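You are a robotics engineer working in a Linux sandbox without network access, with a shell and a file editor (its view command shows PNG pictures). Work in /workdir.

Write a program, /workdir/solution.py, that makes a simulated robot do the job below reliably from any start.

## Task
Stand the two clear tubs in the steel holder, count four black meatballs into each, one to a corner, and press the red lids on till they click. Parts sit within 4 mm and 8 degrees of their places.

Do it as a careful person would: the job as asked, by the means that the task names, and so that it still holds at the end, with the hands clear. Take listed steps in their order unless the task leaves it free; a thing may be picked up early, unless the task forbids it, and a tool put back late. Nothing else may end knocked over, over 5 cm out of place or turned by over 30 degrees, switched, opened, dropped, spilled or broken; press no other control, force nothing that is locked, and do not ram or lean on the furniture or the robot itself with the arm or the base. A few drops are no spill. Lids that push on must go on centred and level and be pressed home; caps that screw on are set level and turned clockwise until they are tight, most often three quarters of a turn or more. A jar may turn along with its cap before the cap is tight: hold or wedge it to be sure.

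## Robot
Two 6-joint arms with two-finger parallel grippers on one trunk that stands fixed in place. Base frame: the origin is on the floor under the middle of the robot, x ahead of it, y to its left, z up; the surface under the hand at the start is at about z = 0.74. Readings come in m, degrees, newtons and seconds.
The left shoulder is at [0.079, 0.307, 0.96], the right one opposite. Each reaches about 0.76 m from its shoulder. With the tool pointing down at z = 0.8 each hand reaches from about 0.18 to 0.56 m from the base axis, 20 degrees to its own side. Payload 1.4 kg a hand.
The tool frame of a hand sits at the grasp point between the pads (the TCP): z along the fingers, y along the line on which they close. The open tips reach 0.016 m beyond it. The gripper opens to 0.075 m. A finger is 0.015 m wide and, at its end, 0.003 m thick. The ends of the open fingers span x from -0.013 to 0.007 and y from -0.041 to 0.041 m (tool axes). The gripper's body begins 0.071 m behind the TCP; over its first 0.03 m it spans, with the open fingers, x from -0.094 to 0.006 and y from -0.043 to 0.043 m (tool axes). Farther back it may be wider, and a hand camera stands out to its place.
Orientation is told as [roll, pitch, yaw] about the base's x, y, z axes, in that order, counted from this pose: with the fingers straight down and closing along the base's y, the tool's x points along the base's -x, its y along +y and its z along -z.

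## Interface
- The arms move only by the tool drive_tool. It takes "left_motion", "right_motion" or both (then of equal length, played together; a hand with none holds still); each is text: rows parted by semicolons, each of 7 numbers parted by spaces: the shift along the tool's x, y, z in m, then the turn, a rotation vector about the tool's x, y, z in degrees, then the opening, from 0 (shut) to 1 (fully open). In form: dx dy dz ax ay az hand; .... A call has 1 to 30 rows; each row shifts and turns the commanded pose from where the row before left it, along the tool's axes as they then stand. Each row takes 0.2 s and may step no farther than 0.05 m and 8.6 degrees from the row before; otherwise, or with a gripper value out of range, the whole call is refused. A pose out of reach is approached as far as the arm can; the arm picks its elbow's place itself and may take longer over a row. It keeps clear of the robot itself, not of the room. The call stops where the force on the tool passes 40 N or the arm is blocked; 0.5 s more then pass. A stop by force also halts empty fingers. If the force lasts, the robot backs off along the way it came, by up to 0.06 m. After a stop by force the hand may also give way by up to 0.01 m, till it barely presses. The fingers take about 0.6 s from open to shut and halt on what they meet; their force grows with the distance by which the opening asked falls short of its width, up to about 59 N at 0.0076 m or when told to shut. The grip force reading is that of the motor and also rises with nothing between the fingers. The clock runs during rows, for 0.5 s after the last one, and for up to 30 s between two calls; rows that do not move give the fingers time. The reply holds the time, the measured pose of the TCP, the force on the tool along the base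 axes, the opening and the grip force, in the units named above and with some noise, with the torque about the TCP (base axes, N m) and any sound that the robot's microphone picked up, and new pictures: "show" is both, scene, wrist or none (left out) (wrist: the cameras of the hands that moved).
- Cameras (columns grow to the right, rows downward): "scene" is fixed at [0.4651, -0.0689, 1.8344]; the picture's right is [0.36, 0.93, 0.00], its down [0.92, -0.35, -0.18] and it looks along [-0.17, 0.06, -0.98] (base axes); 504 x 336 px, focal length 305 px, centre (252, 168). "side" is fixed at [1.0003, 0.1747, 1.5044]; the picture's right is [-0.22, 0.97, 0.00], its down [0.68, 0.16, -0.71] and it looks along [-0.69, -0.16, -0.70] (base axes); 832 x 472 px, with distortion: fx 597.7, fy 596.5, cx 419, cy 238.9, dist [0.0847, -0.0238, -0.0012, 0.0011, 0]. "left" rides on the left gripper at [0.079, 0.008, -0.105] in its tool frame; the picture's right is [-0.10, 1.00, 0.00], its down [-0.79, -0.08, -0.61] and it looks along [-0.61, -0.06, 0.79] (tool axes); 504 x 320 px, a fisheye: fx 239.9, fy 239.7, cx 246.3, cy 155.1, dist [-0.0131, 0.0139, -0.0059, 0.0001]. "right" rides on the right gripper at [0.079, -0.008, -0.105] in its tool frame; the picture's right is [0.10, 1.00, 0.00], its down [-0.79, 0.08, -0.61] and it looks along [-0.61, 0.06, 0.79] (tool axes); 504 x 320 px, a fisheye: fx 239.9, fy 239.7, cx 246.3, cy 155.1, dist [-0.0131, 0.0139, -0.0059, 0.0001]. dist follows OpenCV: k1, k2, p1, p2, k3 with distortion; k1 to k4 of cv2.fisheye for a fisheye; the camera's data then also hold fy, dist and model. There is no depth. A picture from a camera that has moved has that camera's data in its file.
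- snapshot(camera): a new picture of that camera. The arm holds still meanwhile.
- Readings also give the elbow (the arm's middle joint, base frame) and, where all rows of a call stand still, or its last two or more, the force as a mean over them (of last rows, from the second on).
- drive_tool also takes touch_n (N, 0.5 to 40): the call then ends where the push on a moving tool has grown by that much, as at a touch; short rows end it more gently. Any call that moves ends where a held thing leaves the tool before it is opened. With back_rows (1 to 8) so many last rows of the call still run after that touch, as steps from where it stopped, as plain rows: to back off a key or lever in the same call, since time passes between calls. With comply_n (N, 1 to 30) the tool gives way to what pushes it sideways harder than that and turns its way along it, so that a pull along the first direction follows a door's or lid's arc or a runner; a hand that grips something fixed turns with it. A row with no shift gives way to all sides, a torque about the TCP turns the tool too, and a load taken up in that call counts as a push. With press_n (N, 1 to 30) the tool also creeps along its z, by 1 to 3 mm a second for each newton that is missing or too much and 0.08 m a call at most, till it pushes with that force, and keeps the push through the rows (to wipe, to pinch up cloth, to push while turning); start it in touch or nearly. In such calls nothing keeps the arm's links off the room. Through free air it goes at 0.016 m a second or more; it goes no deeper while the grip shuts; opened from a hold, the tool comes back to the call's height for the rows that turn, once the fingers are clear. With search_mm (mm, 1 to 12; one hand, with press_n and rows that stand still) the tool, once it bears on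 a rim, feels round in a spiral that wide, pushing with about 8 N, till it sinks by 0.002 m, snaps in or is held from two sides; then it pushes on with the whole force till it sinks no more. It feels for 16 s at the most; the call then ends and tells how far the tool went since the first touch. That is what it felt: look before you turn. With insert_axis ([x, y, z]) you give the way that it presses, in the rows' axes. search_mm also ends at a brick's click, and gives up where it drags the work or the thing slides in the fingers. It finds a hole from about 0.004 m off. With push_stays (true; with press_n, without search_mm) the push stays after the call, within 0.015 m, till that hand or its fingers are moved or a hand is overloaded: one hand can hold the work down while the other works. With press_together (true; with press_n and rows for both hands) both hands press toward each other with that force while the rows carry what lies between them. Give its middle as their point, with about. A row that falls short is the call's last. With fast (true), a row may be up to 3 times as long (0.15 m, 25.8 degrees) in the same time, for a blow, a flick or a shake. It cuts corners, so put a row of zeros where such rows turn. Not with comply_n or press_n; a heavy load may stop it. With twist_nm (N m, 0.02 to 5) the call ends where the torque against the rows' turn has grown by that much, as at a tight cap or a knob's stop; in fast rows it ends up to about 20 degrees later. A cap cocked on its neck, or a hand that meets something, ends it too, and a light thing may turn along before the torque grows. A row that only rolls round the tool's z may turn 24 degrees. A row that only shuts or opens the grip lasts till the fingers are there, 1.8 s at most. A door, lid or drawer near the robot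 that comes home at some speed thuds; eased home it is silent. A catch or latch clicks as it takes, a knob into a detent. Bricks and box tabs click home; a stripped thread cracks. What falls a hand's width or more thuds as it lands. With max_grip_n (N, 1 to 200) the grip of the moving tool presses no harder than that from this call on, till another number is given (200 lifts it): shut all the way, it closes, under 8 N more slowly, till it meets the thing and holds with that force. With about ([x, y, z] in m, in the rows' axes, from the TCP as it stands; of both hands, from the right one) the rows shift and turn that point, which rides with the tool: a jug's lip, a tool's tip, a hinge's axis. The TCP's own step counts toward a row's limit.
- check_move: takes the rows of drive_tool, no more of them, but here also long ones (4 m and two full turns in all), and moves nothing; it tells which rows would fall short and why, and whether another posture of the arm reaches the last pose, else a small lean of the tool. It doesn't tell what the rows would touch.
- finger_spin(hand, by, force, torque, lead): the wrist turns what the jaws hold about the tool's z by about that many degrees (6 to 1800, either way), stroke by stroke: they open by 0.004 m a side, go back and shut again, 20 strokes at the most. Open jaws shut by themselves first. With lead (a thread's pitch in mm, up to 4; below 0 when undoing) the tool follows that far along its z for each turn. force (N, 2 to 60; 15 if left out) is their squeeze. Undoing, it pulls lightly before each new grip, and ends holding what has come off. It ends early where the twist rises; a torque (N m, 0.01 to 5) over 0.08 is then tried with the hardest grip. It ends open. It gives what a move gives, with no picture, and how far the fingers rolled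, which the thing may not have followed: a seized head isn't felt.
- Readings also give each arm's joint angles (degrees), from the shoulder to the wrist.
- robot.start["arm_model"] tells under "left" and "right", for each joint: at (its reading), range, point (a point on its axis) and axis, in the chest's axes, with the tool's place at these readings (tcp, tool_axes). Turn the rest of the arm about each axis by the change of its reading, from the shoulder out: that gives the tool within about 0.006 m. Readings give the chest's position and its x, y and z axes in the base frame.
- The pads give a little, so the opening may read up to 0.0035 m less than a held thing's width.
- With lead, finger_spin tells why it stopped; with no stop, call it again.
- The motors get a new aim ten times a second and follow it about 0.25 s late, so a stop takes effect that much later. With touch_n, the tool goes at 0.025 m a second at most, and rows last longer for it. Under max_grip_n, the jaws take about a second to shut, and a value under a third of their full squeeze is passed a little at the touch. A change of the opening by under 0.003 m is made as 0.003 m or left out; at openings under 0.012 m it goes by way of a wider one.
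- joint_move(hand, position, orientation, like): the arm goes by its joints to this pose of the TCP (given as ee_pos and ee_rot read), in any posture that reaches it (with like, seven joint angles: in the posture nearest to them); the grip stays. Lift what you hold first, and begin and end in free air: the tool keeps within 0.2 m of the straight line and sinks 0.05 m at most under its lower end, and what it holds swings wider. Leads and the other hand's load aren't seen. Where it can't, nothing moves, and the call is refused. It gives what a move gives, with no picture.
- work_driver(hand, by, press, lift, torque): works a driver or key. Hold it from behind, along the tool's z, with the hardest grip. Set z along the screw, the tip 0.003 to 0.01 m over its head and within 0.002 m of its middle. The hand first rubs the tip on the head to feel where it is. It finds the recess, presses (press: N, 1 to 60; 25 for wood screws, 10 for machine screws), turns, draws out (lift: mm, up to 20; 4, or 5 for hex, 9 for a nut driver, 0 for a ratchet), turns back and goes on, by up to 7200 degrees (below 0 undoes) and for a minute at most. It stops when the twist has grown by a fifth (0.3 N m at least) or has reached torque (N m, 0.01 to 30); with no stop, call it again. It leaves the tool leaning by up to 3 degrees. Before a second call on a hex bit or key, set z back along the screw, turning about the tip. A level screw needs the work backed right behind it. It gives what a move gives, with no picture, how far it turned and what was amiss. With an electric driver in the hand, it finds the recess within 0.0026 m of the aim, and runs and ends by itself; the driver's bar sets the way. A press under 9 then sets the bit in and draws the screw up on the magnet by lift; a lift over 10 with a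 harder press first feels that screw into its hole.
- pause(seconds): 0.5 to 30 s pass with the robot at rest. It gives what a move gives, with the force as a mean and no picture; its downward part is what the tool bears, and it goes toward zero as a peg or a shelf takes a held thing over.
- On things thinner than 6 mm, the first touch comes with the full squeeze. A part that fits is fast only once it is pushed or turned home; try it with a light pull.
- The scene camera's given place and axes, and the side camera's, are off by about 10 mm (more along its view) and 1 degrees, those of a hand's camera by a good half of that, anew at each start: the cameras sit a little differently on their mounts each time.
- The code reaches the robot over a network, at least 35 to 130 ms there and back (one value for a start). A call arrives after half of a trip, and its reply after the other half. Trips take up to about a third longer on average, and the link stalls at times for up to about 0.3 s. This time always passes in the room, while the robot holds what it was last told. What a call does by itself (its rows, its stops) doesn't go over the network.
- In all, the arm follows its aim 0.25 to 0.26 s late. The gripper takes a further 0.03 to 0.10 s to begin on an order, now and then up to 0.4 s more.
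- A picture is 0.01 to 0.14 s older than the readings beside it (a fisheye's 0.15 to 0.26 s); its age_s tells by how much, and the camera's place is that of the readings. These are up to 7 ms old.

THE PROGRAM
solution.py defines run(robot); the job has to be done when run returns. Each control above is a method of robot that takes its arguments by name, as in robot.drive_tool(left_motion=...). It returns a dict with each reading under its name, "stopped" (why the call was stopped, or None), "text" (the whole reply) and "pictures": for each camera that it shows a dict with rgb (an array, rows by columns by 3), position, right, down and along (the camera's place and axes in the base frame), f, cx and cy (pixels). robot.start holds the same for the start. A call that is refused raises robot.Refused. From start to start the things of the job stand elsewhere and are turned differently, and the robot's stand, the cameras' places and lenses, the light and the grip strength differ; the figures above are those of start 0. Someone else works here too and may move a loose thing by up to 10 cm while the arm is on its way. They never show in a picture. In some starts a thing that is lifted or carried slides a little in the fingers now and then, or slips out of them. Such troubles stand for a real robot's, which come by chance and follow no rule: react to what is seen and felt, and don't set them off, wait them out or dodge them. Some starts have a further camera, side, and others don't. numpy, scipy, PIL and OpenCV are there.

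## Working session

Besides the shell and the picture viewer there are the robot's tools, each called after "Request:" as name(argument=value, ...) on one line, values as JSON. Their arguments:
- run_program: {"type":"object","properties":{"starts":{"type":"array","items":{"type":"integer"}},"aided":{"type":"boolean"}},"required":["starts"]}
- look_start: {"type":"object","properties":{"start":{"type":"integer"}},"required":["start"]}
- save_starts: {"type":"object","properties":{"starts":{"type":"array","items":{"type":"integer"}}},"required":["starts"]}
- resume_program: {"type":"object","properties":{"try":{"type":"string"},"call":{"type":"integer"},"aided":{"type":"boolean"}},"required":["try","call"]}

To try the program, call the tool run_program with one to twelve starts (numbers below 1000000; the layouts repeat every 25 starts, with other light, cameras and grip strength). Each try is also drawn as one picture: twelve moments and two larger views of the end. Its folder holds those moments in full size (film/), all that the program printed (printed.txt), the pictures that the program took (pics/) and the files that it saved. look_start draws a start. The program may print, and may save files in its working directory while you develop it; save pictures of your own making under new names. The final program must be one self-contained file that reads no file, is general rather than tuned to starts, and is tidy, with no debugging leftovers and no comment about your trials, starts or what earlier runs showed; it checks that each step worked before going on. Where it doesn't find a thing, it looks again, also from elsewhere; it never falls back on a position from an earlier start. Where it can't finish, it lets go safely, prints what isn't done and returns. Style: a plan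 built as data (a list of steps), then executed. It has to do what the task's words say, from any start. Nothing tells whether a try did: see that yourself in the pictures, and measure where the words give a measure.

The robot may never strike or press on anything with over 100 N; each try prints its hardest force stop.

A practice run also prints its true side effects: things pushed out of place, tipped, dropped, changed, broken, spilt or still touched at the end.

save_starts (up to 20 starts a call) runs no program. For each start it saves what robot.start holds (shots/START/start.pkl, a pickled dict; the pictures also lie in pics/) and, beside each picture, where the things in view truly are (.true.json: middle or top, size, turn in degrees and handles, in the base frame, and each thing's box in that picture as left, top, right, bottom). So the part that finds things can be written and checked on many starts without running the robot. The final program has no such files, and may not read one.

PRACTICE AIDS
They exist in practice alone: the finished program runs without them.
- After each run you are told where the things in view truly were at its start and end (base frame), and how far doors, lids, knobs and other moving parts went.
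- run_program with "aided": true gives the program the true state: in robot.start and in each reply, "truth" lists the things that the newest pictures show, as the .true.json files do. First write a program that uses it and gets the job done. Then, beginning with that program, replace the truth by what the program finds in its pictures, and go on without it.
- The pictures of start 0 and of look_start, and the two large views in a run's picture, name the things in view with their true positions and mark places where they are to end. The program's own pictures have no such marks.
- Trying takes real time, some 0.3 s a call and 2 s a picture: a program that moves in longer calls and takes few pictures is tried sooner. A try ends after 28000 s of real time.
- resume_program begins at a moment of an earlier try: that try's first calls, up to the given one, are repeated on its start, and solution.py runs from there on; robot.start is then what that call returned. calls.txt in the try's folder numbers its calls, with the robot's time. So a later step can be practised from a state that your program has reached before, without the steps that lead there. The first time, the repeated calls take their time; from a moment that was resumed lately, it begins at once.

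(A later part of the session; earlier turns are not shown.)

Request:
run_program(starts=[436,440,448,438], aided=true)

```text
start 436: the program ran to its end; ended at 1815 s after 543 calls; force stops 0; side effects: none; picture: runs/019_start436/film.png
truly, at the start (base frame, m): portion tub middle [0.456, 0.152, 0.767], turned -135.0 degrees; boiled meatball middle [0.582, -0.053, 0.764], turned 78.0 degrees; boiled meatball middle [0.506, 0.233, 0.753], turned -88.0 degrees; boiled meatball middle [0.561, -0.148, 0.764], turned -140.0 degrees; boiled meatball middle [0.398, 0.043, 0.763], turned -27.0 degrees; portion tub middle [0.354, 0.102, 0.767], turned -119.0 degrees; boiled meatball middle [0.728, -0.099, 0.751], turned -20.0 degrees; boiled meatball middle [0.499, -0.221, 0.763], turned 141.0 degrees; boiled meatball middle [0.751, -0.025, 0.753], turned 34.0 degrees; boiled meatball middle [0.468, -0.174, 0.763], turned -111.0 degrees; tub lid middle [0.327, -0.033, 0.762], turned -135.0 degrees; tub lid middle [0.419, -0.125, 0.762], turned -135.0 degrees; tub holder middle [0.5, 0.023, 0.759], turned -135.0 degrees; grey work board middle [0.477, -0.011, 0.753], turned -135.0 degrees; red t-shirt middle [0.703, 0.219, 0.784], its own corners (two of the hem, then the upper outer ends) [[0.642, 0.146, 0.743], [0.697, 0.239, 0.742], [0.737, 0.07, 0.752], [0.612, 0.212, 0.741]], the middle of its top edge [0.804, 0.274, 0.745], 12% lying open
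truly, at the end (base frame, m): portion tub middle [0.54, 0.05, 0.775], turned -135.0 degrees; boiled meatball middle [0.542, 0.026, 0.773], turned 90.0 degrees; boiled meatball middle [0.564, 0.051, 0.773], turned -120.0 degrees; boiled meatball middle [0.447, -0.014, 0.773], turned -134.0 degrees; boiled meatball middle [0.517, 0.05, 0.773], turned -172.0 degrees; portion tub middle [0.472, -0.015, 0.775], turned 45.0 degrees; boiled meatball middle [0.472, 0.01, 0.773], turned -24.0 degrees; boiled meatball middle [0.539, 0.073, 0.773], turned 145.0 degrees; boiled meatball middle [0.471, -0.038, 0.773], turned -25.0 degrees; boiled meatball middle [0.495, -0.014, 0.773], turned -178.0 degrees; tub lid middle [0.54, 0.05, 0.798], turned -135.0 degrees; tub lid middle [0.472, -0.015, 0.798], turned -135.0 degrees
stand tub 2 in the holder: the tub caught on the holder
see that 4 balls sit in the corners of tub 1: a ball lies off its place
see that 4 balls sit in the corners of tub 1: a ball lies off its place
see that 4 balls sit in the corners of tub 1: a ball lies off its place

start 440: the program ran to its end; ended at 963 s after 304 calls; force stops 0; side effects: none; picture: runs/019_start440/film.png
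truly, at the start (base frame, m): portion tub middle [0.411, 0.141, 0.767], turned -100.0 degrees; boiled meatball middle [0.562, -0.058, 0.764], turned 67.0 degrees; boiled meatball middle [0.663, -0.116, 0.753], turned 84.0 degrees; boiled meatball middle [0.53, -0.099, 0.764], turned -97.0 degrees; boiled meatball middle [0.494, -0.134, 0.764], turned -42.0 degrees; portion tub middle [0.303, 0.042, 0.767], turned 50.0 degrees; boiled meatball middle [0.569, 0.057, 0.763], turned 46.0 degrees; boiled meatball middle [0.375, 0.018, 0.763], turned -163.0 degrees; boiled meatball middle [0.715, -0.055, 0.753], turned 53.0 degrees; boiled meatball middle [0.449, -0.256, 0.763], turned 171.0 degrees; tub lid middle [0.292, -0.069, 0.762], turned -135.0 degrees; tub lid middle [0.384, -0.161, 0.762], turned -135.0 degrees; grey work board middle [0.442, -0.046, 0.753], turned -135.0 degrees; tub holder middle [0.465, -0.012, 0.759], turned -135.0 degrees; red t-shirt middle [0.668, 0.183, 0.784], its own corners (two of the hem, then the upper outer ends) [[0.607, 0.111, 0.743], [0.662, 0.204, 0.742], [0.702, 0.035, 0.752], [0.577, 0.177, 0.741]], the middle of its top edge [0.769, 0.239, 0.745], 12% lying open
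truly, at the end (base frame, m): portion tub middle [0.438, -0.052, 0.775], turned -135.0 degrees; boiled meatball middle [0.462, -0.053, 0.773], turned 62.0 degrees; boiled meatball middle [0.44, -0.03, 0.773], turned 105.0 degrees; boiled meatball middle [0.483, 0.015, 0.773], turned -83.0 degrees; boiled meatball middle [0.503, -0.008, 0.773], turned -27.0 degrees; portion tub middle [0.505, 0.016, 0.775], turned -45.0 degrees; boiled meatball middle [0.415, -0.05, 0.773], turned 11.0 degrees; boiled meatball middle [0.527, 0.016, 0.773], turned -134.0 degrees; boiled meatball middle [0.44, -0.075, 0.773], turned -127.0 degrees; boiled meatball middle [0.504, 0.037, 0.773], turned -82.0 degrees; tub lid middle [0.505, 0.016, 0.798], turned 135.0 degrees; tub lid middle [0.438, -0.052, 0.798], turned -134.0 degrees
press the lid onto tub 1: the lid is not where it was seen

start 448: the program ran to its end; ended at 1379 s after 383 calls; force stops 0; side effects: none; picture: runs/019_start448/film.png
truly, at the start (base frame, m): portion tub middle [0.431, 0.04, 0.767], turned -62.0 degrees; boiled meatball middle [0.717, -0.084, 0.751], turned -123.0 degrees; boiled meatball middle [0.563, -0.184, 0.764], turned -141.0 degrees; boiled meatball middle [0.565, -0.297, 0.764], turned -77.0 degrees; boiled meatball middle [0.53, -0.24, 0.764], turned -42.0 degrees; portion tub middle [0.354, -0.067, 0.767], turned 31.0 degrees; boiled meatball middle [0.509, -0.354, 0.763], turned -75.0 degrees; boiled meatball middle [0.633, -0.177, 0.764], turned 41.0 degrees; boiled meatball middle [0.719, -0.207, 0.753], turned 117.0 degrees; boiled meatball middle [0.478, -0.314, 0.763], turned 64.0 degrees; tub lid middle [0.327, -0.175, 0.762], turned -135.0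 degrees; tub lid middle [0.406, -0.256, 0.762], turned -111.0 degrees; grey work board middle [0.477, -0.152, 0.753], turned -135.0 degrees; tub holder middle [0.5, -0.118, 0.759], turned -135.0 degrees
truly, at the end (base frame, m): portion tub middle [0.54, -0.089, 0.775], turned -45.0 degrees; boiled meatball middle [0.471, -0.18, 0.773], turned -134.0 degrees; boiled meatball middle [0.493, -0.158, 0.773], turned -127.0 degrees; boiled meatball middle [0.449, -0.16, 0.773], turned -20.0 degrees; boiled meatball middle [0.539, -0.068, 0.773], turned 47.0 degrees; portion tub middle [0.473, -0.158, 0.775], turned 45.0 degrees; boiled meatball middle [0.56, -0.089, 0.773], turned -45.0 degrees; boiled meatball middle [0.539, -0.112, 0.773], turned -22.0 degrees; boiled meatball middle [0.474, -0.135, 0.773], turned 149.0 degrees; boiled meatball middle [0.516, -0.09, 0.773], turned -9.0 degrees; tub lid middle [0.473, -0.158, 0.798], turned -135.0 degrees; tub lid middle [0.54, -0.089, 0.798], turned -45.0 degrees

start 438: the program ran to its end; ended at 1093 s after 398 calls; force stops 0; side effects: none; picture: runs/019_start438/film.png
truly, at the start (base frame, m): portion tub middle [0.491, 0.117, 0.767], turned -135.0 degrees; boiled meatball middle [0.662, -0.119, 0.764], turned -7.0 degrees; boiled meatball middle [0.595, 0.108, 0.763], turned -16.0 degrees; boiled meatball middle [0.484, -0.142, 0.763], turned -46.0 degrees; boiled meatball middle [0.645, 0.109, 0.753], turned -144.0 degrees; portion tub middle [0.427, 0.032, 0.767], turned 32.0 degrees; boiled meatball middle [0.431, -0.104, 0.763], turned -129.0 degrees; boiled meatball middle [0.605, -0.073, 0.764], turned 124.0 degrees; boiled meatball middle [0.574, -0.139, 0.764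], turned 1.0 degrees; boiled meatball middle [0.575, 0.172, 0.752], turned 96.0 degrees; tub lid middle [0.363, -0.069, 0.762], turned -135.0 degrees; tub lid middle [0.521, -0.221, 0.762], turned 1.0 degrees; grey work board middle [0.513, -0.046, 0.753], turned -135.0 degrees; tub holder middle [0.535, -0.012, 0.759], turned -135.0 degrees
truly, at the end (base frame, m): portion tub middle [0.575, 0.017, 0.775], turned -135.0 degrees; boiled meatball middle [0.509, -0.03, 0.773], turned -50.0 degrees; boiled meatball middle [0.574, 0.036, 0.773], turned -12.0 degrees; boiled meatball middle [0.574, -0.008, 0.773], turned -5.0 degrees; boiled meatball middle [0.483, -0.052, 0.773], turned -177.0 degrees; portion tub middle [0.508, -0.052, 0.775], turned -45.0 degrees; boiled meatball middle [0.554, 0.016, 0.773], turned -128.0 degrees; boiled meatball middle [0.509, -0.071, 0.773], turned 87.0 degrees; boiled meatball middle [0.532, -0.053, 0.773], turned 5.0 degrees; boiled meatball middle [0.6, 0.016, 0.772], turned 28.0 degrees; tub lid middle [0.508, -0.052, 0.798], turned 135.0 degrees; tub lid middle [0.575, 0.017, 0.798], turned 45.0 degrees
see that 4 balls sit in the corners of tub 1: a ball lies off its place
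```

```bash
cd /workdir; ls runs/019_start436 runs/019_start436/film | head -40; for r in runs/019*; do echo "#### $r"; grep -E "PRINT|MOVED|ROLL|>>" $r/notes.txt | cut -c1-150; done; cd dev; python spreads.py '019*'
```

```text
runs/019_start436:
calls.txt
film
film.png
log.pkl
notes.txt
pics
printed.txt
solution.py

runs/019_start436/film:
00_0s.png
01_61s.png
02_147s.png
03_231s.png
04_369s.png
05_710s.png
06_805s.png
07_969s.png
08_1168s.png
09_1357s.png
10_1690s.png
11_1815s.png
#### runs/019_start436
[64] PRINT stand tub 2 in the holder: the tub caught on the holder
[157] PRINT see that 4 balls sit in the corners of tub 1: a ball lies off its place
[167] PRINT see that 4 balls sit in the corners of tub 1: a ball lies off its place
[180] PRINT see that 4 balls sit in the corners of tub 1: a ball lies off its place
[209] ROLL right [ 82. 163.  14.] way [-0.3 -1.   0. ] true [ 78.1 164.4  14. ]
[218] ROLLED [ 3.1 -1.3  1. ]
[244] ROLL right [-72.9 249.4   3. ] way [ 1.  -0.3  0. ] true [-74.6 247.8   1. ]
[251] ROLLED [0.3 0.5 3.4]
[254] ROLL right [-71.3 245.3   3. ] way [ 1.  -0.3  0. ] true [-73.2 245.    1. ]
[260] ROLLED [-0.7 -0.2  0.3]
[263] ROLL right [-71.4 245.    3. ] way [ 1.  -0.3  0. ] true [-73.9 244.3   1. ]
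[272] ROLLED [-0.5 -0.2  0.6]
[275] ROLL right [-71.1 244.7   3. ] way [ 1.  -0.3  0. ] true [-73.2 243.6   1. ]
[284] ROLLED [-0.4 -0.1  1.1]
[287] ROLL right [-59.  239.2   3. ] way [ 1.  -0.3  0. ] true [-59.7 237.2   3. ]
[294] ROLLED [-0.1  0.9  1.5]
[297] ROLL right [-49.2 231.2   3. ] way [1. 0. 0.] true [-50.5 229.5   3. ]
[303] ROLLED [-0.7  1.1 -0.2]
[306] ROLL right [-40.4 235.4   3. ] way [1. 0. 0.] true [-41.4 234.4   4. ]
[312] ROLLED [-0.9 -0.5  1. ]
[355] ROLL right [-142.1  211.7    3. ] way [1.  0.3 0. ] true [-143.2  211.8    3. ]
[365] ROLLED [ 0.2  0.8 -1.2]
[368] ROLL right [-129.4  215.3    3. ] way [1.  0.3 0. ] true [-130.4  214.6    2. ]
[375] ROLLED [-0.4 -0.6 -0.2]
[378] ROLL right [-114.4  224.1    3. ] way [1. 0. 0.] true [-115.6  223.8    2. ]
[386] ROLLED [-0.4  0.6  0.3]
[389] ROLL right [-94.7 222.    3. ] way [1. 0. 0.] true [-96.5 220.3   3. ]
[395] ROLLED [ 0.3  0.5 -0.2]
[398] ROLL right [-75.5 218.2   3. ] way [1. 0. 0.] true [-76.7 217.4   3. ]
[404] ROLLED [ 0.5 -0.1  1.9]
[407] ROLL right [-65.5 214.3   3. ] way [1. 0. 0.] true [-61.9 213.9   3. ]
[417] ROLLED [-2.9  0.5  3.7]
[420] ROLL right [-38.4 212.2   3. ] way [1. 0. 0.] true [-34.3 211.8   3. ]
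[427] ROLLED [-4.6 -0.8  3.5]
[430] ROLL right [-18.7 213.1   3. ] way [1. 0. 0.] true [-16.6 211.1   3. ]
[440] ROLLED [-1.   1.6  0.9]
[443] ROLL right [  0.9 213.8   3. ] way [1.  0.3 0. ] true [  2.5 211.8   2. ]
[450] ROLLED [-2.6 -0.   0.9]
[453] ROLL right [ 12.3 218.1   3. ] way [1.  0.3 0. ] true [ 11.  217.4   2. ]
[460] ROLLED [-0.9 -1.1  2.3]
[522]    >> None ['heard: snap']
[539]    >> None ['heard: snap']
#### runs/019_start438
[199] PRINT see that 4 balls sit in the corners of tub 1: a ball lies off its place
[273] ROLL right [-14.  166.9  14. ] way [ 0.9 -0.5  0. ] true [-13.8 165.3  14. ]
[279] ROLLED [-2.6  5.1  3.7]
[312] ROLL right [-6.  93.1 14. ] way [0.7 0.7 0. ] true [-6.  92.5 14. ]
[318] ROLLED [-1.8  0.6  1.6]
[321] ROLL right [-2.1 93.8 14. ] way [0.5 0.9 0. ] true [-2.5 93.2 14. ]
[330] ROLLED [-1.7  3.3 -3.1]
[377]    >> stopped in row 6 (right hand): the arm was blocked; the commanded pose is now the measured one ['heard: snap', 'stopped in row 6 (right ha
[394]    >> None ['heard: snap']
#### runs/019_start440
[151] ROLL right [-67.6 211.3   3. ] way [1.  0.3 0. ] true [-66.6 213.9   3. ]
[158] ROLLED [-0.9 -2.8  1.2]
[161] ROLL right [-60.4 214.4   3. ] way [1.  0.3 0. ] true [-58.8 214.6   3. ]
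[170] ROLLED [-0.3 -1.9 -7.1]
[200] ROLL right [-147.4  205.4    3. ] way [0.9 0.5 0. ] true [-146.5  207.5    3. ]
[206] ROLLED [-1.1 -0.9 -0.2]
[209] ROLL right [-136.1  213.4    3. ] way [1.  0.3 0. ] true [-135.2  214.6    2. ]
[214] ROLLED [-2.  -1.6 -2.4]
[217] ROLL right [-117.4  220.1    3. ] way [1. 0. 0.] true [-116.1  221.     3. ]
[222] ROLLED [-3.9 -1.2 -0.9]
[225] ROLL right [-103.   218.7    3. ] way [1. 0. 0.] true [-103.4  221.     3. ]
[230] ROLLED [-1.9 -1.3 -4.8]
[268] PRINT press the lid onto tub 1: the lid is not where it was seen
[284]    >> None ['heard: snap']
[300]    >> None ['heard: snap']
#### runs/019_start448
[132] ROLL right [-91.8 215.7   3. ] way [1. 0. 0.] true [-91.9 217.8   3. ]
[141] ROLLED [ 0.4 -0.6 -0.4]
[144] ROLL right [ 84.2 173.7  14. ] way [-0.3 -1.   0. ] true [ 80.7 172.6  14. ]
[150] ROLLED [ 1.6 -1.2 -1.1]
[153] ROLL right [ 74.1 162.4  14. ] way [-0.7 -0.7  0. ] true [ 75.  162.7  14. ]
[161] ROLLED [-0.7 -1.  -1.2]
[175] ROLL right [-79.8 217.5   3. ] way [1. 0. 0.] true [-79.8 218.6   4. ]
[181] ROLLED [ 1.2 -1.9 -0.1]
[184] ROLL right [-70.7 220.3   3. ] way [1. 0. 0.] true [-69.9 221.4   3. ]
[191] ROLLED [ 0.8 -1.1  0.3]
[194] ROLL right [-50.5 223.7   3. ] way [1. 0. 0.] true [-50.8 224.9   3. ]
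[201] ROLLED [ 0.9 -0.3 -1.2]
[204] ROLL right [-44.8 220.4   3. ] way [1. 0. 0.] true [-45.2 222.1   3. ]
[209] ROLLED [ 0.3 -0.7 -2.3]
[239] ROLL right [-177.8  125.7    3. ] way [ 0.3 -1.   0. ] true [-177.4  129.5    1. ]
[250] ROLLED [ 0.1 -0.5 -3.3]
[253] ROLL right [-173.   115.6    3. ] way [ 0.3 -1.   0. ] true [-173.2  118.1    3. ]
[258] ROLLED [ 0.8 -0.1 -3.5]
[261] ROLL right [-168.5  103.6    3. ] way [ 0.3 -1.   0. ] true [-168.2  106.1    3. ]
[268] ROLLED [ 0.1 -0.4 -2. ]
[271] ROLL right [-166.6   95.     3. ] way [ 0.3 -1.   0. ] true [-166.8   97.6    3. ]
[277] ROLLED [ 1.7 -2.1  0.5]
[280] ROLL right [-158.4   83.6    3. ] way [-0. -1.  0.] true [-159.    85.6    3. ]
[285] ROLLED [ 2.  -2.3 -1.1]
[288] ROLL right [-158.7   70.1    3. ] way [ 0.3 -1.   0. ] true [-159.    71.5    2. ]
[295] ROLLED [ 1.5 -1.1 -1.5]
[298] ROLL right [-159.8   58.4    3. ] way [ 0.3 -1.   0. ] true [-160.4   60.2    2. ]
[305] ROLLED [ 1.2 -1.2 -1.4]
[308] ROLL right [-158.3   58.8    3. ] way [ 0.3 -1.   0. ] true [-159.    60.2    2. ]
[314] ROLLED [ 1.8 -2.  -0.6]
[317] ROLL right [-155.7   46.     3. ] way [-0. -1.  0.] true [-156.9   48.1    1. ]
[323] ROLLED [ 1.4  0.3 -2.2]
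[363]    >> None ['heard: snap']
[379]    >> None ['heard: snap']
436 152 open [5.9, 10.1, 12.9] tool y [-0.7 -0.7  0.2] z [-0.5  0.2 -0.9] moved [-0.1  0.4  0.3]
    -3 tub [-0.4  0. ] 0  -17.0  15.6 15/ 84   14.1 -17.0 15/  0  -18.4 -12.7 16/ 29   14.8  14.8 15/  0
    +1 tub [-0.4  0. ] 0  -17.0  15.6 15/ 83   14.1 -17.0 15/  0  -18.4 -12.7 16/ 28   15.6  15.6 15/  0
    +2 tub [-0.4  0. ] 0  -17.0  14.1 15/ 81   13.4 -17.7 15/  0  -19.1 -13.4 16/ 28   16.3  17.7 15/  0
    +3 tub [-0.4  0. ] 0  -17.0  14.1 15/ 81   14.1 -17.0 15/  0  -12.0 -14.8 16/ 40   16.3  17.7 15/  0
436 162 open [5.9, 10.1, 14.0] tool y [ 0.6 -0.7 -0.4] z [-0.5  0.1 -0.9] moved [-0.2 -0.1  0.2]
    -3 tub [-0.4  0. ] 0  -17.0  14.1 15/ 81   14.1 -17.0 15/  0  -12.0 -14.8 16/ 40   16.3  17.7 15/  0
    -2 tub [-0.4  0. ] 0  -17.0  14.1 15/ 81   14.1 -17.0 15/  0  -12.0 -16.3 15/ 43   16.3  17.7 15/  0
    -1 tub [-0.4  0. ] 0  -17.0  14.1 15/ 81   14.1 -17.0 15/  0  -12.0 -16.3 15/ 44   16.3  17.7 15/  0
    +0 tub [-1.1 -0.7] 0  -16.3  14.8 15/ 81   14.8 -17.7 15/  0  -12.0 -17.7 15/ 53   15.6  17.0 15/  0
    +1 tub [-1.1 -0.7] 0  -16.3  14.8 15/ 82   14.8 -17.7 15/  0  -12.0 -17.7 15/ 55   15.6  17.0 15/  0
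    +2 tub [-0.4 -1.4] 0  -17.7  17.7 15/ 91   14.1 -17.0 15/  1  -12.7 -17.0 15/ 56   14.8  17.7 15/  0
    +3 tub [-1.1 -0.7] 0  -17.0  17.0 15/ 91   14.8 -17.7 15/  0  -12.0 -17.7 15/ 56   15.6  17.0 15/  0
436 175 open [10.1, 14.0, 17.1] tool y [-0.6 -0.7  0.4] z [-0.6  0.  -0.8] moved [-0.1 -0.3  0.1]
    -6 tub [-1.1 -0.7] 0  -17.0  17.0 15/ 91   14.8 -17.7 15/  0  -12.0 -17.7 15/ 56   15.6  17.0 15/  0
    +0 tub [-1.1 -0.7] 0  -17.0  17.0 15/ 91   14.8 -17.7 15/  0  -12.0 -17.7 15/ 56   16.3  17.7 15/  0
    +1 tub [-1.1 -0.7] 0  -17.0  17.0 15/ 91   14.8 -17.7 15/  0  -12.0 -17.7 15/ 56   17.7  19.1 16/  9
    +2 tub [-0.4  1.4] 0  -17.7  13.4 15/ 81   14.8 -14.8 15/  0  -17.7 -17.7 15/ 50   17.0  18.4 16/  7
436 185 open [5.9, 10.1, 14.0] tool y [ 0.6 -0.7 -0.4] z [-0.5  0.1 -0.9] moved [-0.2  0.2  0.3]
    -3 tub [-0.4  1.4] 0  -17.7  13.4 15/ 81   14.8 -14.8 15/  0  -17.7 -17.7 15/ 50   17.0  18.4 16/  7
    +0 tub [-0.4  1.4] 0  -17.7  13.4 15/ 81   14.8 -14.8 15/  0  -17.7 -17.7 15/ 50   17.0  18.4 15/  6
    +1 tub [ 1.  -1.4] 0  -17.7  16.3 15/ 85   15.6 -15.6 15/  0  -14.8 -16.3 15/ 49   16.3  19.1 15/  0
    +2 tub [ 1.  -1.4] 0  -17.7  17.7 15/ 92   15.6 -15.6 15/  0  -15.6 -15.6 15/ 49   16.3  19.1 15/  0
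    +3 tub [ 1.  -1.4] 0  -18.4  17.0 15/ 91   15.6 -15.6 15/  0  -15.6 -15.6 15/ 49   16.3  19.1 15/  0
436 239 open [8.1, 12.0, 15.1] tool y [ 0.7 -0.7 -0.2] z [-0.2  0.1 -1. ] moved [-0.1  0.1  0.1]
    -3 tub [1.2 1.4] 0  -16.3  16.3 15/  6   12.7 -15.6 15/ 46
    +0 tub [0.5 0.7] 0  -16.3  16.3 15/  6   14.1 -17.0 15/ 46
    +1 tub [1.2 0. ] 0  -19.1  16.3 15/ 11   14.1 -17.0 15/ 46
    +2 tub [-1.   0.7] -1  -18.7  16.6 16/ 10   17.3 -18.1 15/ 45
    +3 tub [-0.3  0. ] -1  -19.4  17.3 16/ 10   16.6 -17.4 15/ 45
436 501 open [5.9, 10.1, 14.0] tool y [-0.7 -0.7  0. ] z [-0.2  0.1 -1. ] moved [ 0.1 -0.1  0. ]
    -3 tub [0.5 0.7] -1  -16.5  16.0 15/  0   17.3 -18.1 15/ 45  -11.7 -16.5 15/ 46   12.5  15.8 15/139
    -2 tub [0.5 0.7] -1  -17.3  16.7 15/  1   17.3 -18.1 15/ 45  -11.7 -16.5 15/ 46   12.5  15.8 15/139
    +1 tub [-0.3  0. ] -1  -17.2  15.3 15/  0   17.3 -18.1 15/ 45  -11.7 -16.5 14/ 48   13.1  16.5 14/138
    +2 tub [-0.3  0. ] 0  -17.0  15.6 15/  0   17.0 -18.4 15/ 46  -17.7 -17.7 15/ 49   16.3  16.3 15/139
438 194 open [6.1, 8.0, 12.0] tool y [-0.7 -0.6 -0.4] z [ 0.   0.5 -0.9] moved [0.1 0.1 0.1]
    -5 tub [1.  0.9] 0  -17.0  17.0 14/127   14.1 -15.6 15/  0  -15.6 -14.1 15/  0   13.4  14.8 15/  0
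    +0 tub [0.3 0.2] 0  -16.3  17.7 14/128   14.8 -14.8 15/  0  -14.8 -13.4 15/  0   14.1  15.6 15/  0
    +1 tub [0.3 0.2] 0  -16.3  17.7 14/128   14.8 -14.8 15/  0  -15.6 -14.1 15/  0   15.6  17.0 15/  0
    +2 tub [-0.4  0.9] 0  -16.3  16.3 14/128   14.8 -16.3 15/  0  -16.3 -14.8 15/  0   18.4  15.6 15/  0
    +3 tub [-0.4  0.9] 0  -16.3  16.3 14/127   14.8 -16.3 15/  0  -16.3 -14.8 15/  0   18.4  15.6 15/  0
438 203 open [6.1, 8.0, 12.0] tool y [-0.7 -0.6 -0.4] z [ 0.   0.5 -0.9] moved [0.1 0.  0.3]
    -2 tub [-0.4  0.9] 0  -16.3  16.3 14/127   14.8 -16.3 15/  0  -16.3 -14.8 15/  0   18.4  15.6 15/  0
    +0 tub [-0.4  0.9] 0  -17.7  17.7 14/127   14.8 -16.3 15/  0  -16.3 -14.8 15/  0   18.4  15.6 15/  0
    +1 tub [-0.4  0.9] 0  -17.7  17.7 14/128   14.8 -16.3 15/  0  -16.3 -14.8 15/  0   18.4  15.6 15/  0
    +2 tub [-0.4  0.9] 0  -15.6  18.4 14/128   15.6 -15.6 15/  0  -16.3 -14.8 15/  1   19.8  17.0 15/  0
    +3 tub [-0.4  0.9] 0  -15.6  18.4 14/127   15.6 -15.6 15/  0  -16.3 -14.8 15/  1   19.8  17.0 15/  0
438 267 open [8.0, 12.0, 14.7] tool y [-0.7  0.7  0.4] z [-0.1  0.4 -0.9] moved [0.1 0.1 0.1]
    -3 tub [-0.3 -0.5] 0  -12.0  17.7 15/  0   17.0 -14.1 15/154
    +0 tub [ 0.5 -1.2] 0  -12.7  17.0 15/  0   17.0 -15.6 15/154
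    +1 tub [ 0.5 -1.2] 0  -17.0  18.4 15/  3   17.7 -14.8 15/155
    +2 tub [1.2 0.9] 1  -17.4  18.0 15/  3   17.4 -18.0 15/154
    +3 tub [1.2 0.9] 0  -17.0  17.0 15/  0   17.7 -17.7 15/154
440 145 open [8.1, 12.1, 14.6] tool y [-0.7  0.6  0.2] z [ 0.   0.3 -0.9] moved [0.2 0.1 0. ]
    -3 tub [-0.8  1.4] 0  -16.3  13.4 15/  0   12.0 -17.7 15/ 46
    +0 tub [-0.8  0. ] 0  -16.3  14.8 15/  0   13.4 -16.3 15/ 46
    +1 tub [-0.8  0. ] 0  -16.3  16.3 15/  1   14.8 -17.7 14/ 46
    +2 tub [-0.8  0. ] 0  -17.0  18.4 15/  3   14.8 -17.7 15/ 46
    +3 tub [-0.8  0. ] 0  -16.3  17.7 15/  0   14.8 -17.7 15/ 46
```

```bash
cd /workdir; for r in runs/019*; do echo "## $r"; grep -E -B3 "ROLLED" $r/notes.txt | grep -E "glide" | sed -e 's/  */ /g' | paste - - - | cut -c1-125; done; awk -F'[][]' '$2>=44 && $2<=66' runs/019_start436/notes.txt | cut -c1-200;  awk -F'[][]' '$2>=262 && $2<=274' runs/019_start440/notes.txt | cut -c1-200
```

```text
## runs/019_start436
[216] glide [ 4.1 -7.5 -6.9 -2.2 -0.8 0.1] F [-1.7 2. 5.4]	[217] glide [ 6.2 -3.4 -5.7 -0.8 -1.8 0.2] F [-3.4 1. 0.2]	[218] g
[249] glide [ 4.3 -1.6 -8.4 -0.6 -1.4 -0.2] F [ 3. -1. 3.]	[250] glide [ 8.6 -2.6 -15.1 -1.1 -2.5 -0.4] F [-4. 3.1 0.6]	[251]
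[258] glide [ 2.9 -2. -7.3 -0.8 -0.9 -0. ] F [ 5.3 -3.6 2.2]	[259] glide [-1.8 -0.8 1.5 0. 0.1 -0.3] F [-4.3 1.4 -1.2]	[260] 
[270] glide [ 3.8 -0.9 -6.7 -0.5 -1.1 0.1] F [ 4.7 -2.3 2.4]	[271] glide [ 4.3 0. -5.3 -0.2 -1.1 -0.3] F [-3.3 2.3 -1.9]	[272
[282] glide [ 4.2 -1.7 -5.6 -0.3 -1.1 0.1] F [ 0.5 -0.1 1.2]	[283] glide [ 8.7 -1.2 -11.1 -0.6 -2. -0.3] F [-4.7 1.2 -1.4]	[2
[292] glide [ 4.9 -3.9 -8.3 -0.7 -1.6 0.3] F [ 5.2 -2.3 1.9]	[293] glide [ 9.2 -1.2 -11.7 -0.9 -2.2 -0.4] F [-4. 1.6 0. ]	[29
[301] glide [ 4.5 -1.8 -7.3 -0.7 -1.4 -0.2] F [ 0.6 -0.6 2.2]	[302] glide [ 7.8 -3.7 -12.5 -1.6 -2.2 -0.1] F [-4.3 1.4 0.8]	[
[310] glide [ 4.6 -0.6 -4.2 -0.4 -1.3 0.1] F [ 3.5 -1.3 2.8]	[311] glide [ 8.3 -4.7 -10.2 -1.1 -1.9 0.1] F [-5.7 1.7 0.3]	[31
[363] glide [ 4.1 -0.9 -9. -0.8 -0.7 -0.2] F [ 4.9 -1.6 2.2]	[364] glide [ 3.7 -2.5 -7.5 -1. -1.1 -0.3] F [-5.3 1.4 -1.6]	[36
[373] glide [ 3.6 -0.5 -8.9 -0.4 -0.8 -0.2] F [ 5.7 -3.5 2. ]	[374] glide [ 3.9 -1.7 -9.4 -0.8 -1.7 -0.2] F [-5.7 1.9 -1. ]	[
[384] glide [ 3.7 -2.3 -8.5 -0.5 -1.3 0. ] F [ 7.1 -2.3 2. ]	[385] glide [ 6.9 -0.3 -12.9 -1.2 -2. -0.5] F [-5.5 1.9 -1. ]	[3
[393] glide [ 4.9 -0.1 -8.6 -0.4 -1.1 -0.1] F [ 4.4 -1.1 1.4]	[394] glide [ 7.5 -0.5 -11. -0.7 -1.9 -0.6] F [-4.2 1.4 -0.9]	[
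[402] glide [ 5. -1. -7.1 -0.4 -1.1 -0.2] F [ 1.1 -0.4 1.5]	[403] glide [ 7.4 0.6 -10.8 -0.6 -2. -0.8] F [-4.8 1.3 -0.8]	[404
[415] glide [ 5.7 -0.9 -8.7 -0.5 -1.3 -0.1] F [ 1.4 -1.4 1.3]	[416] glide [ 10.1 -1.6 -10.7 -0.9 -2.4 -0.4] F [-6.1 0.9 -1.1]
[425] glide [ 6.2 -2.4 -9.6 -0.7 -1.4 0.1] F [ 5.4 -2.1 1. ]	[426] glide [ 11.3 -3. -15.4 -1. -3. -0.1] F [-4.3 2.3 1.3]	[427
[438] glide [ 7. -4.6 -8.1 -1.2 -1.9 0.1] F [ 4.9 -1.4 1.3]	[439] glide [ 11.4 -3.3 -11.5 -1.3 -2.5 -0.2] F [-3.9 0.8 -1.5]	[
[448] glide [ 7.7 -0.7 -6.1 -0.4 -2. -0.4] F [ 1. -1. 1.3]	[449] glide [ 10.9 -4.6 -11.4 -1. -2.5 -0.2] F [-4.5 3.3 -0.2]	[45
[458] glide [ 8.5 -2.6 -8.2 -1.2 -1.8 -0.1] F [1.6 0.1 2.7]	[459] glide [ 9.2 -5.6 -11.7 -1.6 -2.3 0. ] F [-3. 1.1 -0.1]	[460
## runs/019_start438
[277] glide [ 2.8 -3.1 -6.5 -0.8 -1. 0.1] F [-0.6 0.3 1.2]	[278] glide [ 7.4 -3.8 -12. -1.1 -2.1 0.2] F [-3.9 2. 1. ]	[279] g
[316] glide [ 5.7 -2. -8.4 -0.5 -1.5 0.4] F [0.1 0.5 2.3]	[317] glide [ 3.4 -1.9 -3.1 -0.6 -1.1 -0. ] F [-5.3 2. -0.7]	[318] 
[328] glide [ 2.8 -1.7 -8.4 -0.5 -0.8 0.2] F [0.6 0.4 2.4]	[329] glide [ 6.9 -4. -9.7 -1. -1.7 -0.1] F [-5.2 1.3 0.7]	[330] g
## runs/019_start440
[156] glide [ 5.1 -0.6 -5.6 -0.7 -1. -0.3] F [-1.3 1.8 2. ]	[157] glide [ 7. -3.9 -10.1 -1.3 -2. 0.2] F [-4.2 1.9 -0.6]	[158]
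[168] glide [-1. -0.4 1.6 0. 0. 0.2] F [ 4.4 -2.6 1.3]	[169] glide [ 0.6 -1. -0. -0. -0.1 0.2] F [-4.5 2.7 -0.9]	[170] glide 
[204] glide [ 2.9 -1. -5.6 -0.4 -0.9 -0. ] F [ 0.5 -1.2 2.6]	[205] glide [ 5. -3.3 -8.1 -0.9 -1.6 0.2] F [-3.8 2. -1.2]	[206]
[212] glide [ 3.3 -2.2 -6. -0.6 -0.8 0.1] F [ 2.2 -1.9 2. ]	[213] glide [ 3.9 -2. -8.3 -0.8 -1.4 -0.1] F [-5.1 1.6 -1.1]	[214
[220] glide [ 3.4 -1.8 -7.7 -0.4 -1.2 0.2] F [ 4.8 -2.7 2.1]	[221] glide [ 5.5 -0.3 -6.5 -0.6 -1.5 -0.3] F [-4.2 3.1 -0.5]	[2
[228] glide [ 0.5 -2. -3.7 -0.3 -0.4 0.2] F [ 3.6 -1.9 1.6]	[229] glide [ 3.1 -0.1 -3.2 -0.4 -0.8 -0.1] F [-4.2 2.5 -0.7]	[23
## runs/019_start448
[139] glide [ 4.1 -2.1 -6.6 -0.6 -0.9 0. ] F [ 4.7 -3.4 1.9]	[140] glide [ 1.6 -1.8 -3.6 -0.4 -0.6 -0. ] F [-4.3 2.5 -1.1]	[1
[148] glide [ 1.1 -2. -5.8 -1.1 0.3 -0.2] F [-1.9 0.3 8. ]	[149] glide [ 2.5 -7.3 -7.8 -1.6 -0.9 0.5] F [-4.5 3.5 1. ]	[150] 
[159] glide [ 1.4 -1. -6.4 -0.6 -0.4 -0.4] F [ 3.3 -3.6 3.4]	[160] glide [ 10.4 -10.2 -4.2 -2.1 -2.7 0.8] F [ 0.6 -0.5 0.9]	[
[179] glide [ 4. -2.7 -8.4 -0.8 -1.2 0.1] F [ 4.5 -2.6 1.6]	[180] glide [ 3.8 -5.6 -9.8 -1.5 -1.4 0.1] F [-3.8 3.1 -0.5]	[181
[189] glide [ 4. -1.3 -5.4 -0.8 -0.9 -0.4] F [0.1 0.8 2.5]	[190] glide [ 8.1 -1.7 -8.4 -1.1 -1.6 -0.8] F [-4.6 2.6 -0.7]	[191
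[199] glide [ 0.9 -5. -6.1 -1. -0.8 0.5] F [ 0.4 -0.7 2.7]	[200] glide [ 5.7 -1.8 -7.5 -0.6 -1.6 -0.3] F [-3.7 2.7 0. ]	[201]
[207] glide [ 2.5 -2.6 -5.7 -0.7 -0.9 -0. ] F [-0.4 -0.7 2.2]	[208] glide [ 4.6 -2.7 -7.6 -0.9 -1.5 -0.2] F [-3.1 3.2 -0.4]	[
[248] glide [ 1.6 -0.6 -5.4 -0.4 -0.5 0. ] F [ 3.3 -3. 2.1]	[249] glide [-0.8 -2.4 1.1 -0. -0.1 0.4] F [-4. 2.9 -2.2]	[250] g
[256] glide [ 2.5 -1.1 -4.4 -0.3 -0.7 0. ] F [ 5.5 -3.9 2.1]	[257] glide [ 0.2 -4.6 -2.4 -0.5 -0.5 0.6] F [-4.6 3.3 -0.3]	[25
[266] glide [ 3.3 -0.7 -6.1 -0.6 -0.7 0.1] F [ 0.1 -0.6 2.3]	[267] glide [ 2.4 -2. -4.9 -0.4 -0.9 0.2] F [-5.8 2.2 -1.2]	[268
[275] glide [ 3.5 -2. -6.3 -0.7 -1. -0.2] F [ 1.6 -0.6 2.9]	[276] glide [ 5.5 -3.1 -9.2 -0.8 -1.9 0.1] F [-2.2 0.8 -0.9]	[277
[283] glide [ 3.9 -2.3 -8.6 -0.7 -1.3 0.1] F [-0.4 0.2 2.4]	[284] glide [ 6.1 -4.8 -7.7 -0.9 -1.6 0.1] F [-5.7 2.6 -1.1]	[285
[293] glide [ 4.5 -1.8 -8.3 -0.8 -1.3 0.4] F [-0.1 0.8 1.8]	[294] glide [ 7.5 -4.6 -8.1 -0.9 -1.9 0.1] F [-5. 1.4 0.1]	[295] 
[303] glide [ 5. -0.6 -7.5 -0.6 -1. 0. ] F [ 0.4 -0.4 1.9]	[304] glide [-1.1 -1.9 4.9 -0.1 0.2 0.4] F [-3. 1.4 -2. ]	[305] gl
[312] glide [ 3.9 -2.4 -7.3 -0.5 -1. -0.2] F [-0.9 0.4 2.7]	[313] glide [ 7.1 -3.6 -9.1 -1. -2.1 0.3] F [-5.1 2.1 -1.8]	[314]
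[321] glide [ 2.8 -1.3 -5.6 -0.4 -0.8 0.1] F [ 0.6 -0.1 2. ]	[322] glide [ 5.8 -2.6 -5.6 -0.4 -1.7 0.3] F [-3.8 1.9 -0.4]	[32
[44]   glide [ 0.7  0.8 -2.1 -0.1 -0.1 -0.2] F [-1.8 -0.4 -0.5]
[47]   trim 3 True [-2.   0.6  1.5 -0.4  0.3 -0.2]
[48]   fingers 0.0 -> 65.5 9.0N
[48] look r 0.66/84 local [ 0.2  0.4 -0.4 -0.2 -0.1  0. ] held err [ 0.1 -0.7  1.8] yaw 0.7 tilt 1.7/0 in [-1.   1.  29.1]
[49]   glide [-2.1  0.7  2.9 -0.1  0.4  0.1] F [0.1 0.1 0.3]
[50]   travel 1 [51, 7, 76] [ 0.2  0.2 -0.8  0.  -0.3  0.2]
[50] look r 0.79/165 local [ 0.4 -1.1  0.3 -0.   0.4  0. ] held err [1.  0.3 9.3] yaw -0.1 tilt 6.4/4 in [-1.   1.  29.1]
[51]   glide [ 1.  -0.8 -1.6 -0.4 -0.4  0.1] F [ 2.6 -1.4 -1.2]
[51] look r 0.79/167 local [ 0.4 -1.3  0.6  0.   0.3 -0.3] held err [1.3 0.2 8.4] yaw 0.3 tilt 7.1/5 in [-1.   1.  29.1]
[53]   trim 2 True [ 0.7 -0.9 -1.3 -0.3 -0.3  0.1]
[54]   glide [ 0.1 -0.4 -3.8 -0.2 -0.3 -0.2] F [4.7 0.2 3.1]
[55]   glide [ 3.9  4.5 -0.7  0.7 -1.  -0.3] F [-3.1 -0.3 -1.4]
[56]   glide [ 4.1  5.5 -7.2  1.5 -1.  -0.2] F [ 5.  -2.4  2.2]
[57]   glide [  2.4   1.8 -10.5   1.2  -0.8   0. ] F [ 6.2 -1.7  3. ]
[57] hooked [1 1] [0.7 1.2 7.5]
[57] look r 0.79/202 local [ 0.2 -0.3  1.3 -0.2  0.3 -0.2] held err [0.3 0.2 8.1] yaw 0.1 tilt 1.4/0 in [-1.   1.  29.1]
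[58]   glide [-1.9  0.1  2.7  0.1  0.3  0.1] F [ 3.  -1.4 -0.3]
[60]   travel 2 [19, -131, 60] [ 0.1  0.   0.2 -0.1  0.   0.2]
[60] look r 0.82/79 local [ 0.1  1.2 -1.7 -0.1 -0.1 -0. ] held err [ 0.4 -1.4  8.2] yaw 0.3 tilt 0.5/2 in [-1.   1.  29.1]
[61]   glide [ 0.9  1.1 -6.7  0.1 -0.2  0.1] F [-2.2 -0.9  6.3]
[63]   fingers 75.0 -> 75.0 0.2N
[64]   glide [ 0.7 -0.2  1.3 -0.   0.1  0. ] F [-4.5 -0.8  0.3]
[64] PRINT stand tub 2 in the holder: the tub caught on the holder
[64] grasp right tub [19, -133, 8] cost 3.9 open 75 lean 10 yaw 29
[65]   travel 1 [20, -133, 96] [ 0.1  0.3 -0.2  0.   0.1  0. ]
[65] look r 0.81/94 local [ 0.   1.1 -0.7  0.2 -0.2 -0. ] 
[65]   shown ['tub 1.54 err [-0.5 -1.5  0.6] yaw 0.2 tilt 0.4/0', 'ball[58, -87]']
[65] grasp right tub [18, -131, 1] cost 3.5 open 75 lean 10 yaw 29
[66]   glide [ 0.6  0.6 -3.6  0.3 -0.3  0.1] F [ 1.6  0.6 -0.6]
[66] look r 0.83/96 local [-0.   0.5 -0.9 -0.  -0.3 -0.1] 
[66]   shown ['tub 1.52 err [-0.8 -1.4  0.9] yaw 0.5 tilt 0.4/0']
[66]   trim 0 True [ 0.   0.4 -3.   0.3 -0.6  0.3]
[262]   glide [-0.4 -1.2 -0.2 -0.2  0.2  0.2] F [-0.4  0.1 -0.5]
[262] look r 0.87/125 local [-2.4 -0.4  0.5  0.   0.   0.1] held err [ 1.  -0.7  0.3] in [-0.9  0.  11.2]
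[263]   trim 1 True [-0.2 -0.2 -0.5  0.   0.2  0.4]
[264]   fingers 35.3 -> 35.3 0.1N
[265]   glide [-0.2 -0.1  0.2  0.   0.1  0. ] F [-0.8  0.6 -0.5]
[266]   travel 1 [43, 31, 93] [-0.   0.5 -0.8  0.2 -0.  -0.3]
[266] look r 0.84/136 local [-1.2 -0.3  0.8  0.  -0.3  0.1] 
[266] inspect err [ 0.8  0.4 -0.6] yaw 0.0 tilt 0.0/0 [[-16.7, 17.1], [15.5, -18.2], [-16.9, -15.7], [14.8, 16.4]] [[-17, 17, 15], [-18, -15, 15], [14, -18, 15], [15, 17, 15]]
[266] ===== see that 4 balls sit in the corners of tub 2 cpu 257
[266] ===== press the lid onto tub 1 cpu 257
[266] grasp right lid [163, -82, 0] cost 3.2 open 42 lean 20 yaw -119
[267]   fingers 42.0 -> 42.2 0.1N
[268]   travel 1 [161, -79, 83] [ 0.3 -0.4  0.5 -0.4  0.1 -0. ]
[268] look r 0.81/60 local [ 0.2 -0.2  0.1  0.  -0.   0.1] 
[268]   shown ['lid[163, 48]', 'lid[107, -117]']
[268] PRINT press the lid onto tub 1: the lid is not where it was seen
[268] grasp right lid [107, -117, 1] cost 2.8 open 42 lean 20 yaw -121
[269]   travel 1 [107, -115, 83] [ 0.1 -0.1 -0.2 -0.2 -0.1 -0.1]
[269] look r 0.84/63 local [-1.  -0.8  0.1 -0.1  0.1 -0.1] 
[269]   shown ['lid 1.87 err [ 0.7 -0.8  1.4] yaw 0.4 tilt 0.1/0']
[269] grasp right lid [109, -117, 1] cost 2.6 open 42 lean 19 yaw -121
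[270]   glide [-0.5 -0.5 -0.3 -0.1  0.   0. ] F [-2.3  0.  -1. ]
[270] look r 0.84/63 local [-0.9 -1.1  0.3  0.  -0.  -0.1] 
[270]   shown ['lid 1.92 err [ 0.5 -0.6  1.7] yaw 0.4 tilt 0.1/0']
[270]   trim 0 True [-0.4 -0.1 -0.2 -0.   0.   0.1]
[271]   glide [-1.3  0.1  0.5 -0.   0.1  0. ] F [ 0.6 -0.1 -0.4]
[271]   trim 0 True [-1.3  0.1  0.5 -0.   0.1  0. ]
[272]   fingers 0.0 -> 20.8 29.3N
[272] look r 0.78/67 local [-0.7 -1.   0.2 -0.  -0.  -0. ] held err [ 1.5 -0.9  1. ] yaw 0.3 tilt 0.2/0 in [-8.1  0.1 26.5]
[273]   glide [-0.2  0.2  0.3  0.   0.1 -0.1] F [ 1.3 -0.  -0.9]
[274]   travel 1 [-37, 3, 100] [ 0.1  0.3 -0.8  0.3  0.  -0.1]
[274] look r 0.89/96 local [-1.6 -1.6 -0.5 -0.3  0.1 -0.1] held err [-1.7 -0.7  1. ] yaw 0.6 tilt 7.6/8 in [-8.1  0.1 26.5]
```

```bash
cd /workdir; ls; ls src dev runs; wc -l src/*; cat dev/mk
```

```text
dev
notes.txt
pics
runs
shots
solution.py
src
start0
dev:
arm_err.py
ballf.npy
ballset.py
cache.py
cmdx.py
core.py
creep.py
data.py
drops.py
ed.py
fit0.py
fit_fingers.py
fit_shelf.py
fit_station.py
fit_tub.py
fixed.pkl
fric.py
geo.py
jt.py
jt2.py
jt3.py
jt4.py
lay.py
lidlog.py
lint.py
mk
p4.py
p5.py
poses.py
rd.py
seatset.py
show.py
smoke.py
spreads.py
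state.py
t_ball.py
t_ball2.py
t_ball3.py
t_ball4.py
t_far.py
t_find.py
t_hard.py
t_lidhold.py
t_lidhold2.py
t_plan.py
t_roll.py
t_seat.py
t_spread.py
t_stock.py
t_tub.py
t_tub2.py
t_tubpos.py
tr.py
tubset.py
v1.py
v2.py
v3.py
v4.py
v5.py
views.pkl
x1.py
x2.py
x3.py
x4.py
x5.py
xaim.py
xfar.py
xhead.py
xlib.py
xlid.py
xlog.py
xresume.py

runs:
003_start6
004_start1
004_start16
004_start7
005_start16
006_start16
006_start7
007_start16
008_start16
010_start101
010_start113
011_start100
012_start102
012_start103
012_start126
012_start138
013_start102
014_start102
014_start103
014_start138
014_start204
014_start205
014_start209
015_start301
015_start306
015_start308
015_start310
015_start312
015_start324
016_start320
016_start333
016_start335
017_start307
017_start313
017_start321
018_start411
018_start423
019_start436
019_start438
019_start440
019_start448

src:
10_geometry.py
20_sizes.py
30_view.py
40_models.py
50_find.py
60_arm.py
70_bench.py
80_moves.py
90_job.py
    98 src/10_geometry.py
    31 src/20_sizes.py
   224 src/30_view.py
   131 src/40_models.py
   282 src/50_find.py
   356 src/60_arm.py
   231 src/70_bench.py
   217 src/80_moves.py
   570 src/90_job.py
  2140 total
#!/bin/sh
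cd /workdir; cat src/[0-9]*.py "$@" > solution.py; python dev/lint.py; python -c "import solution"
```

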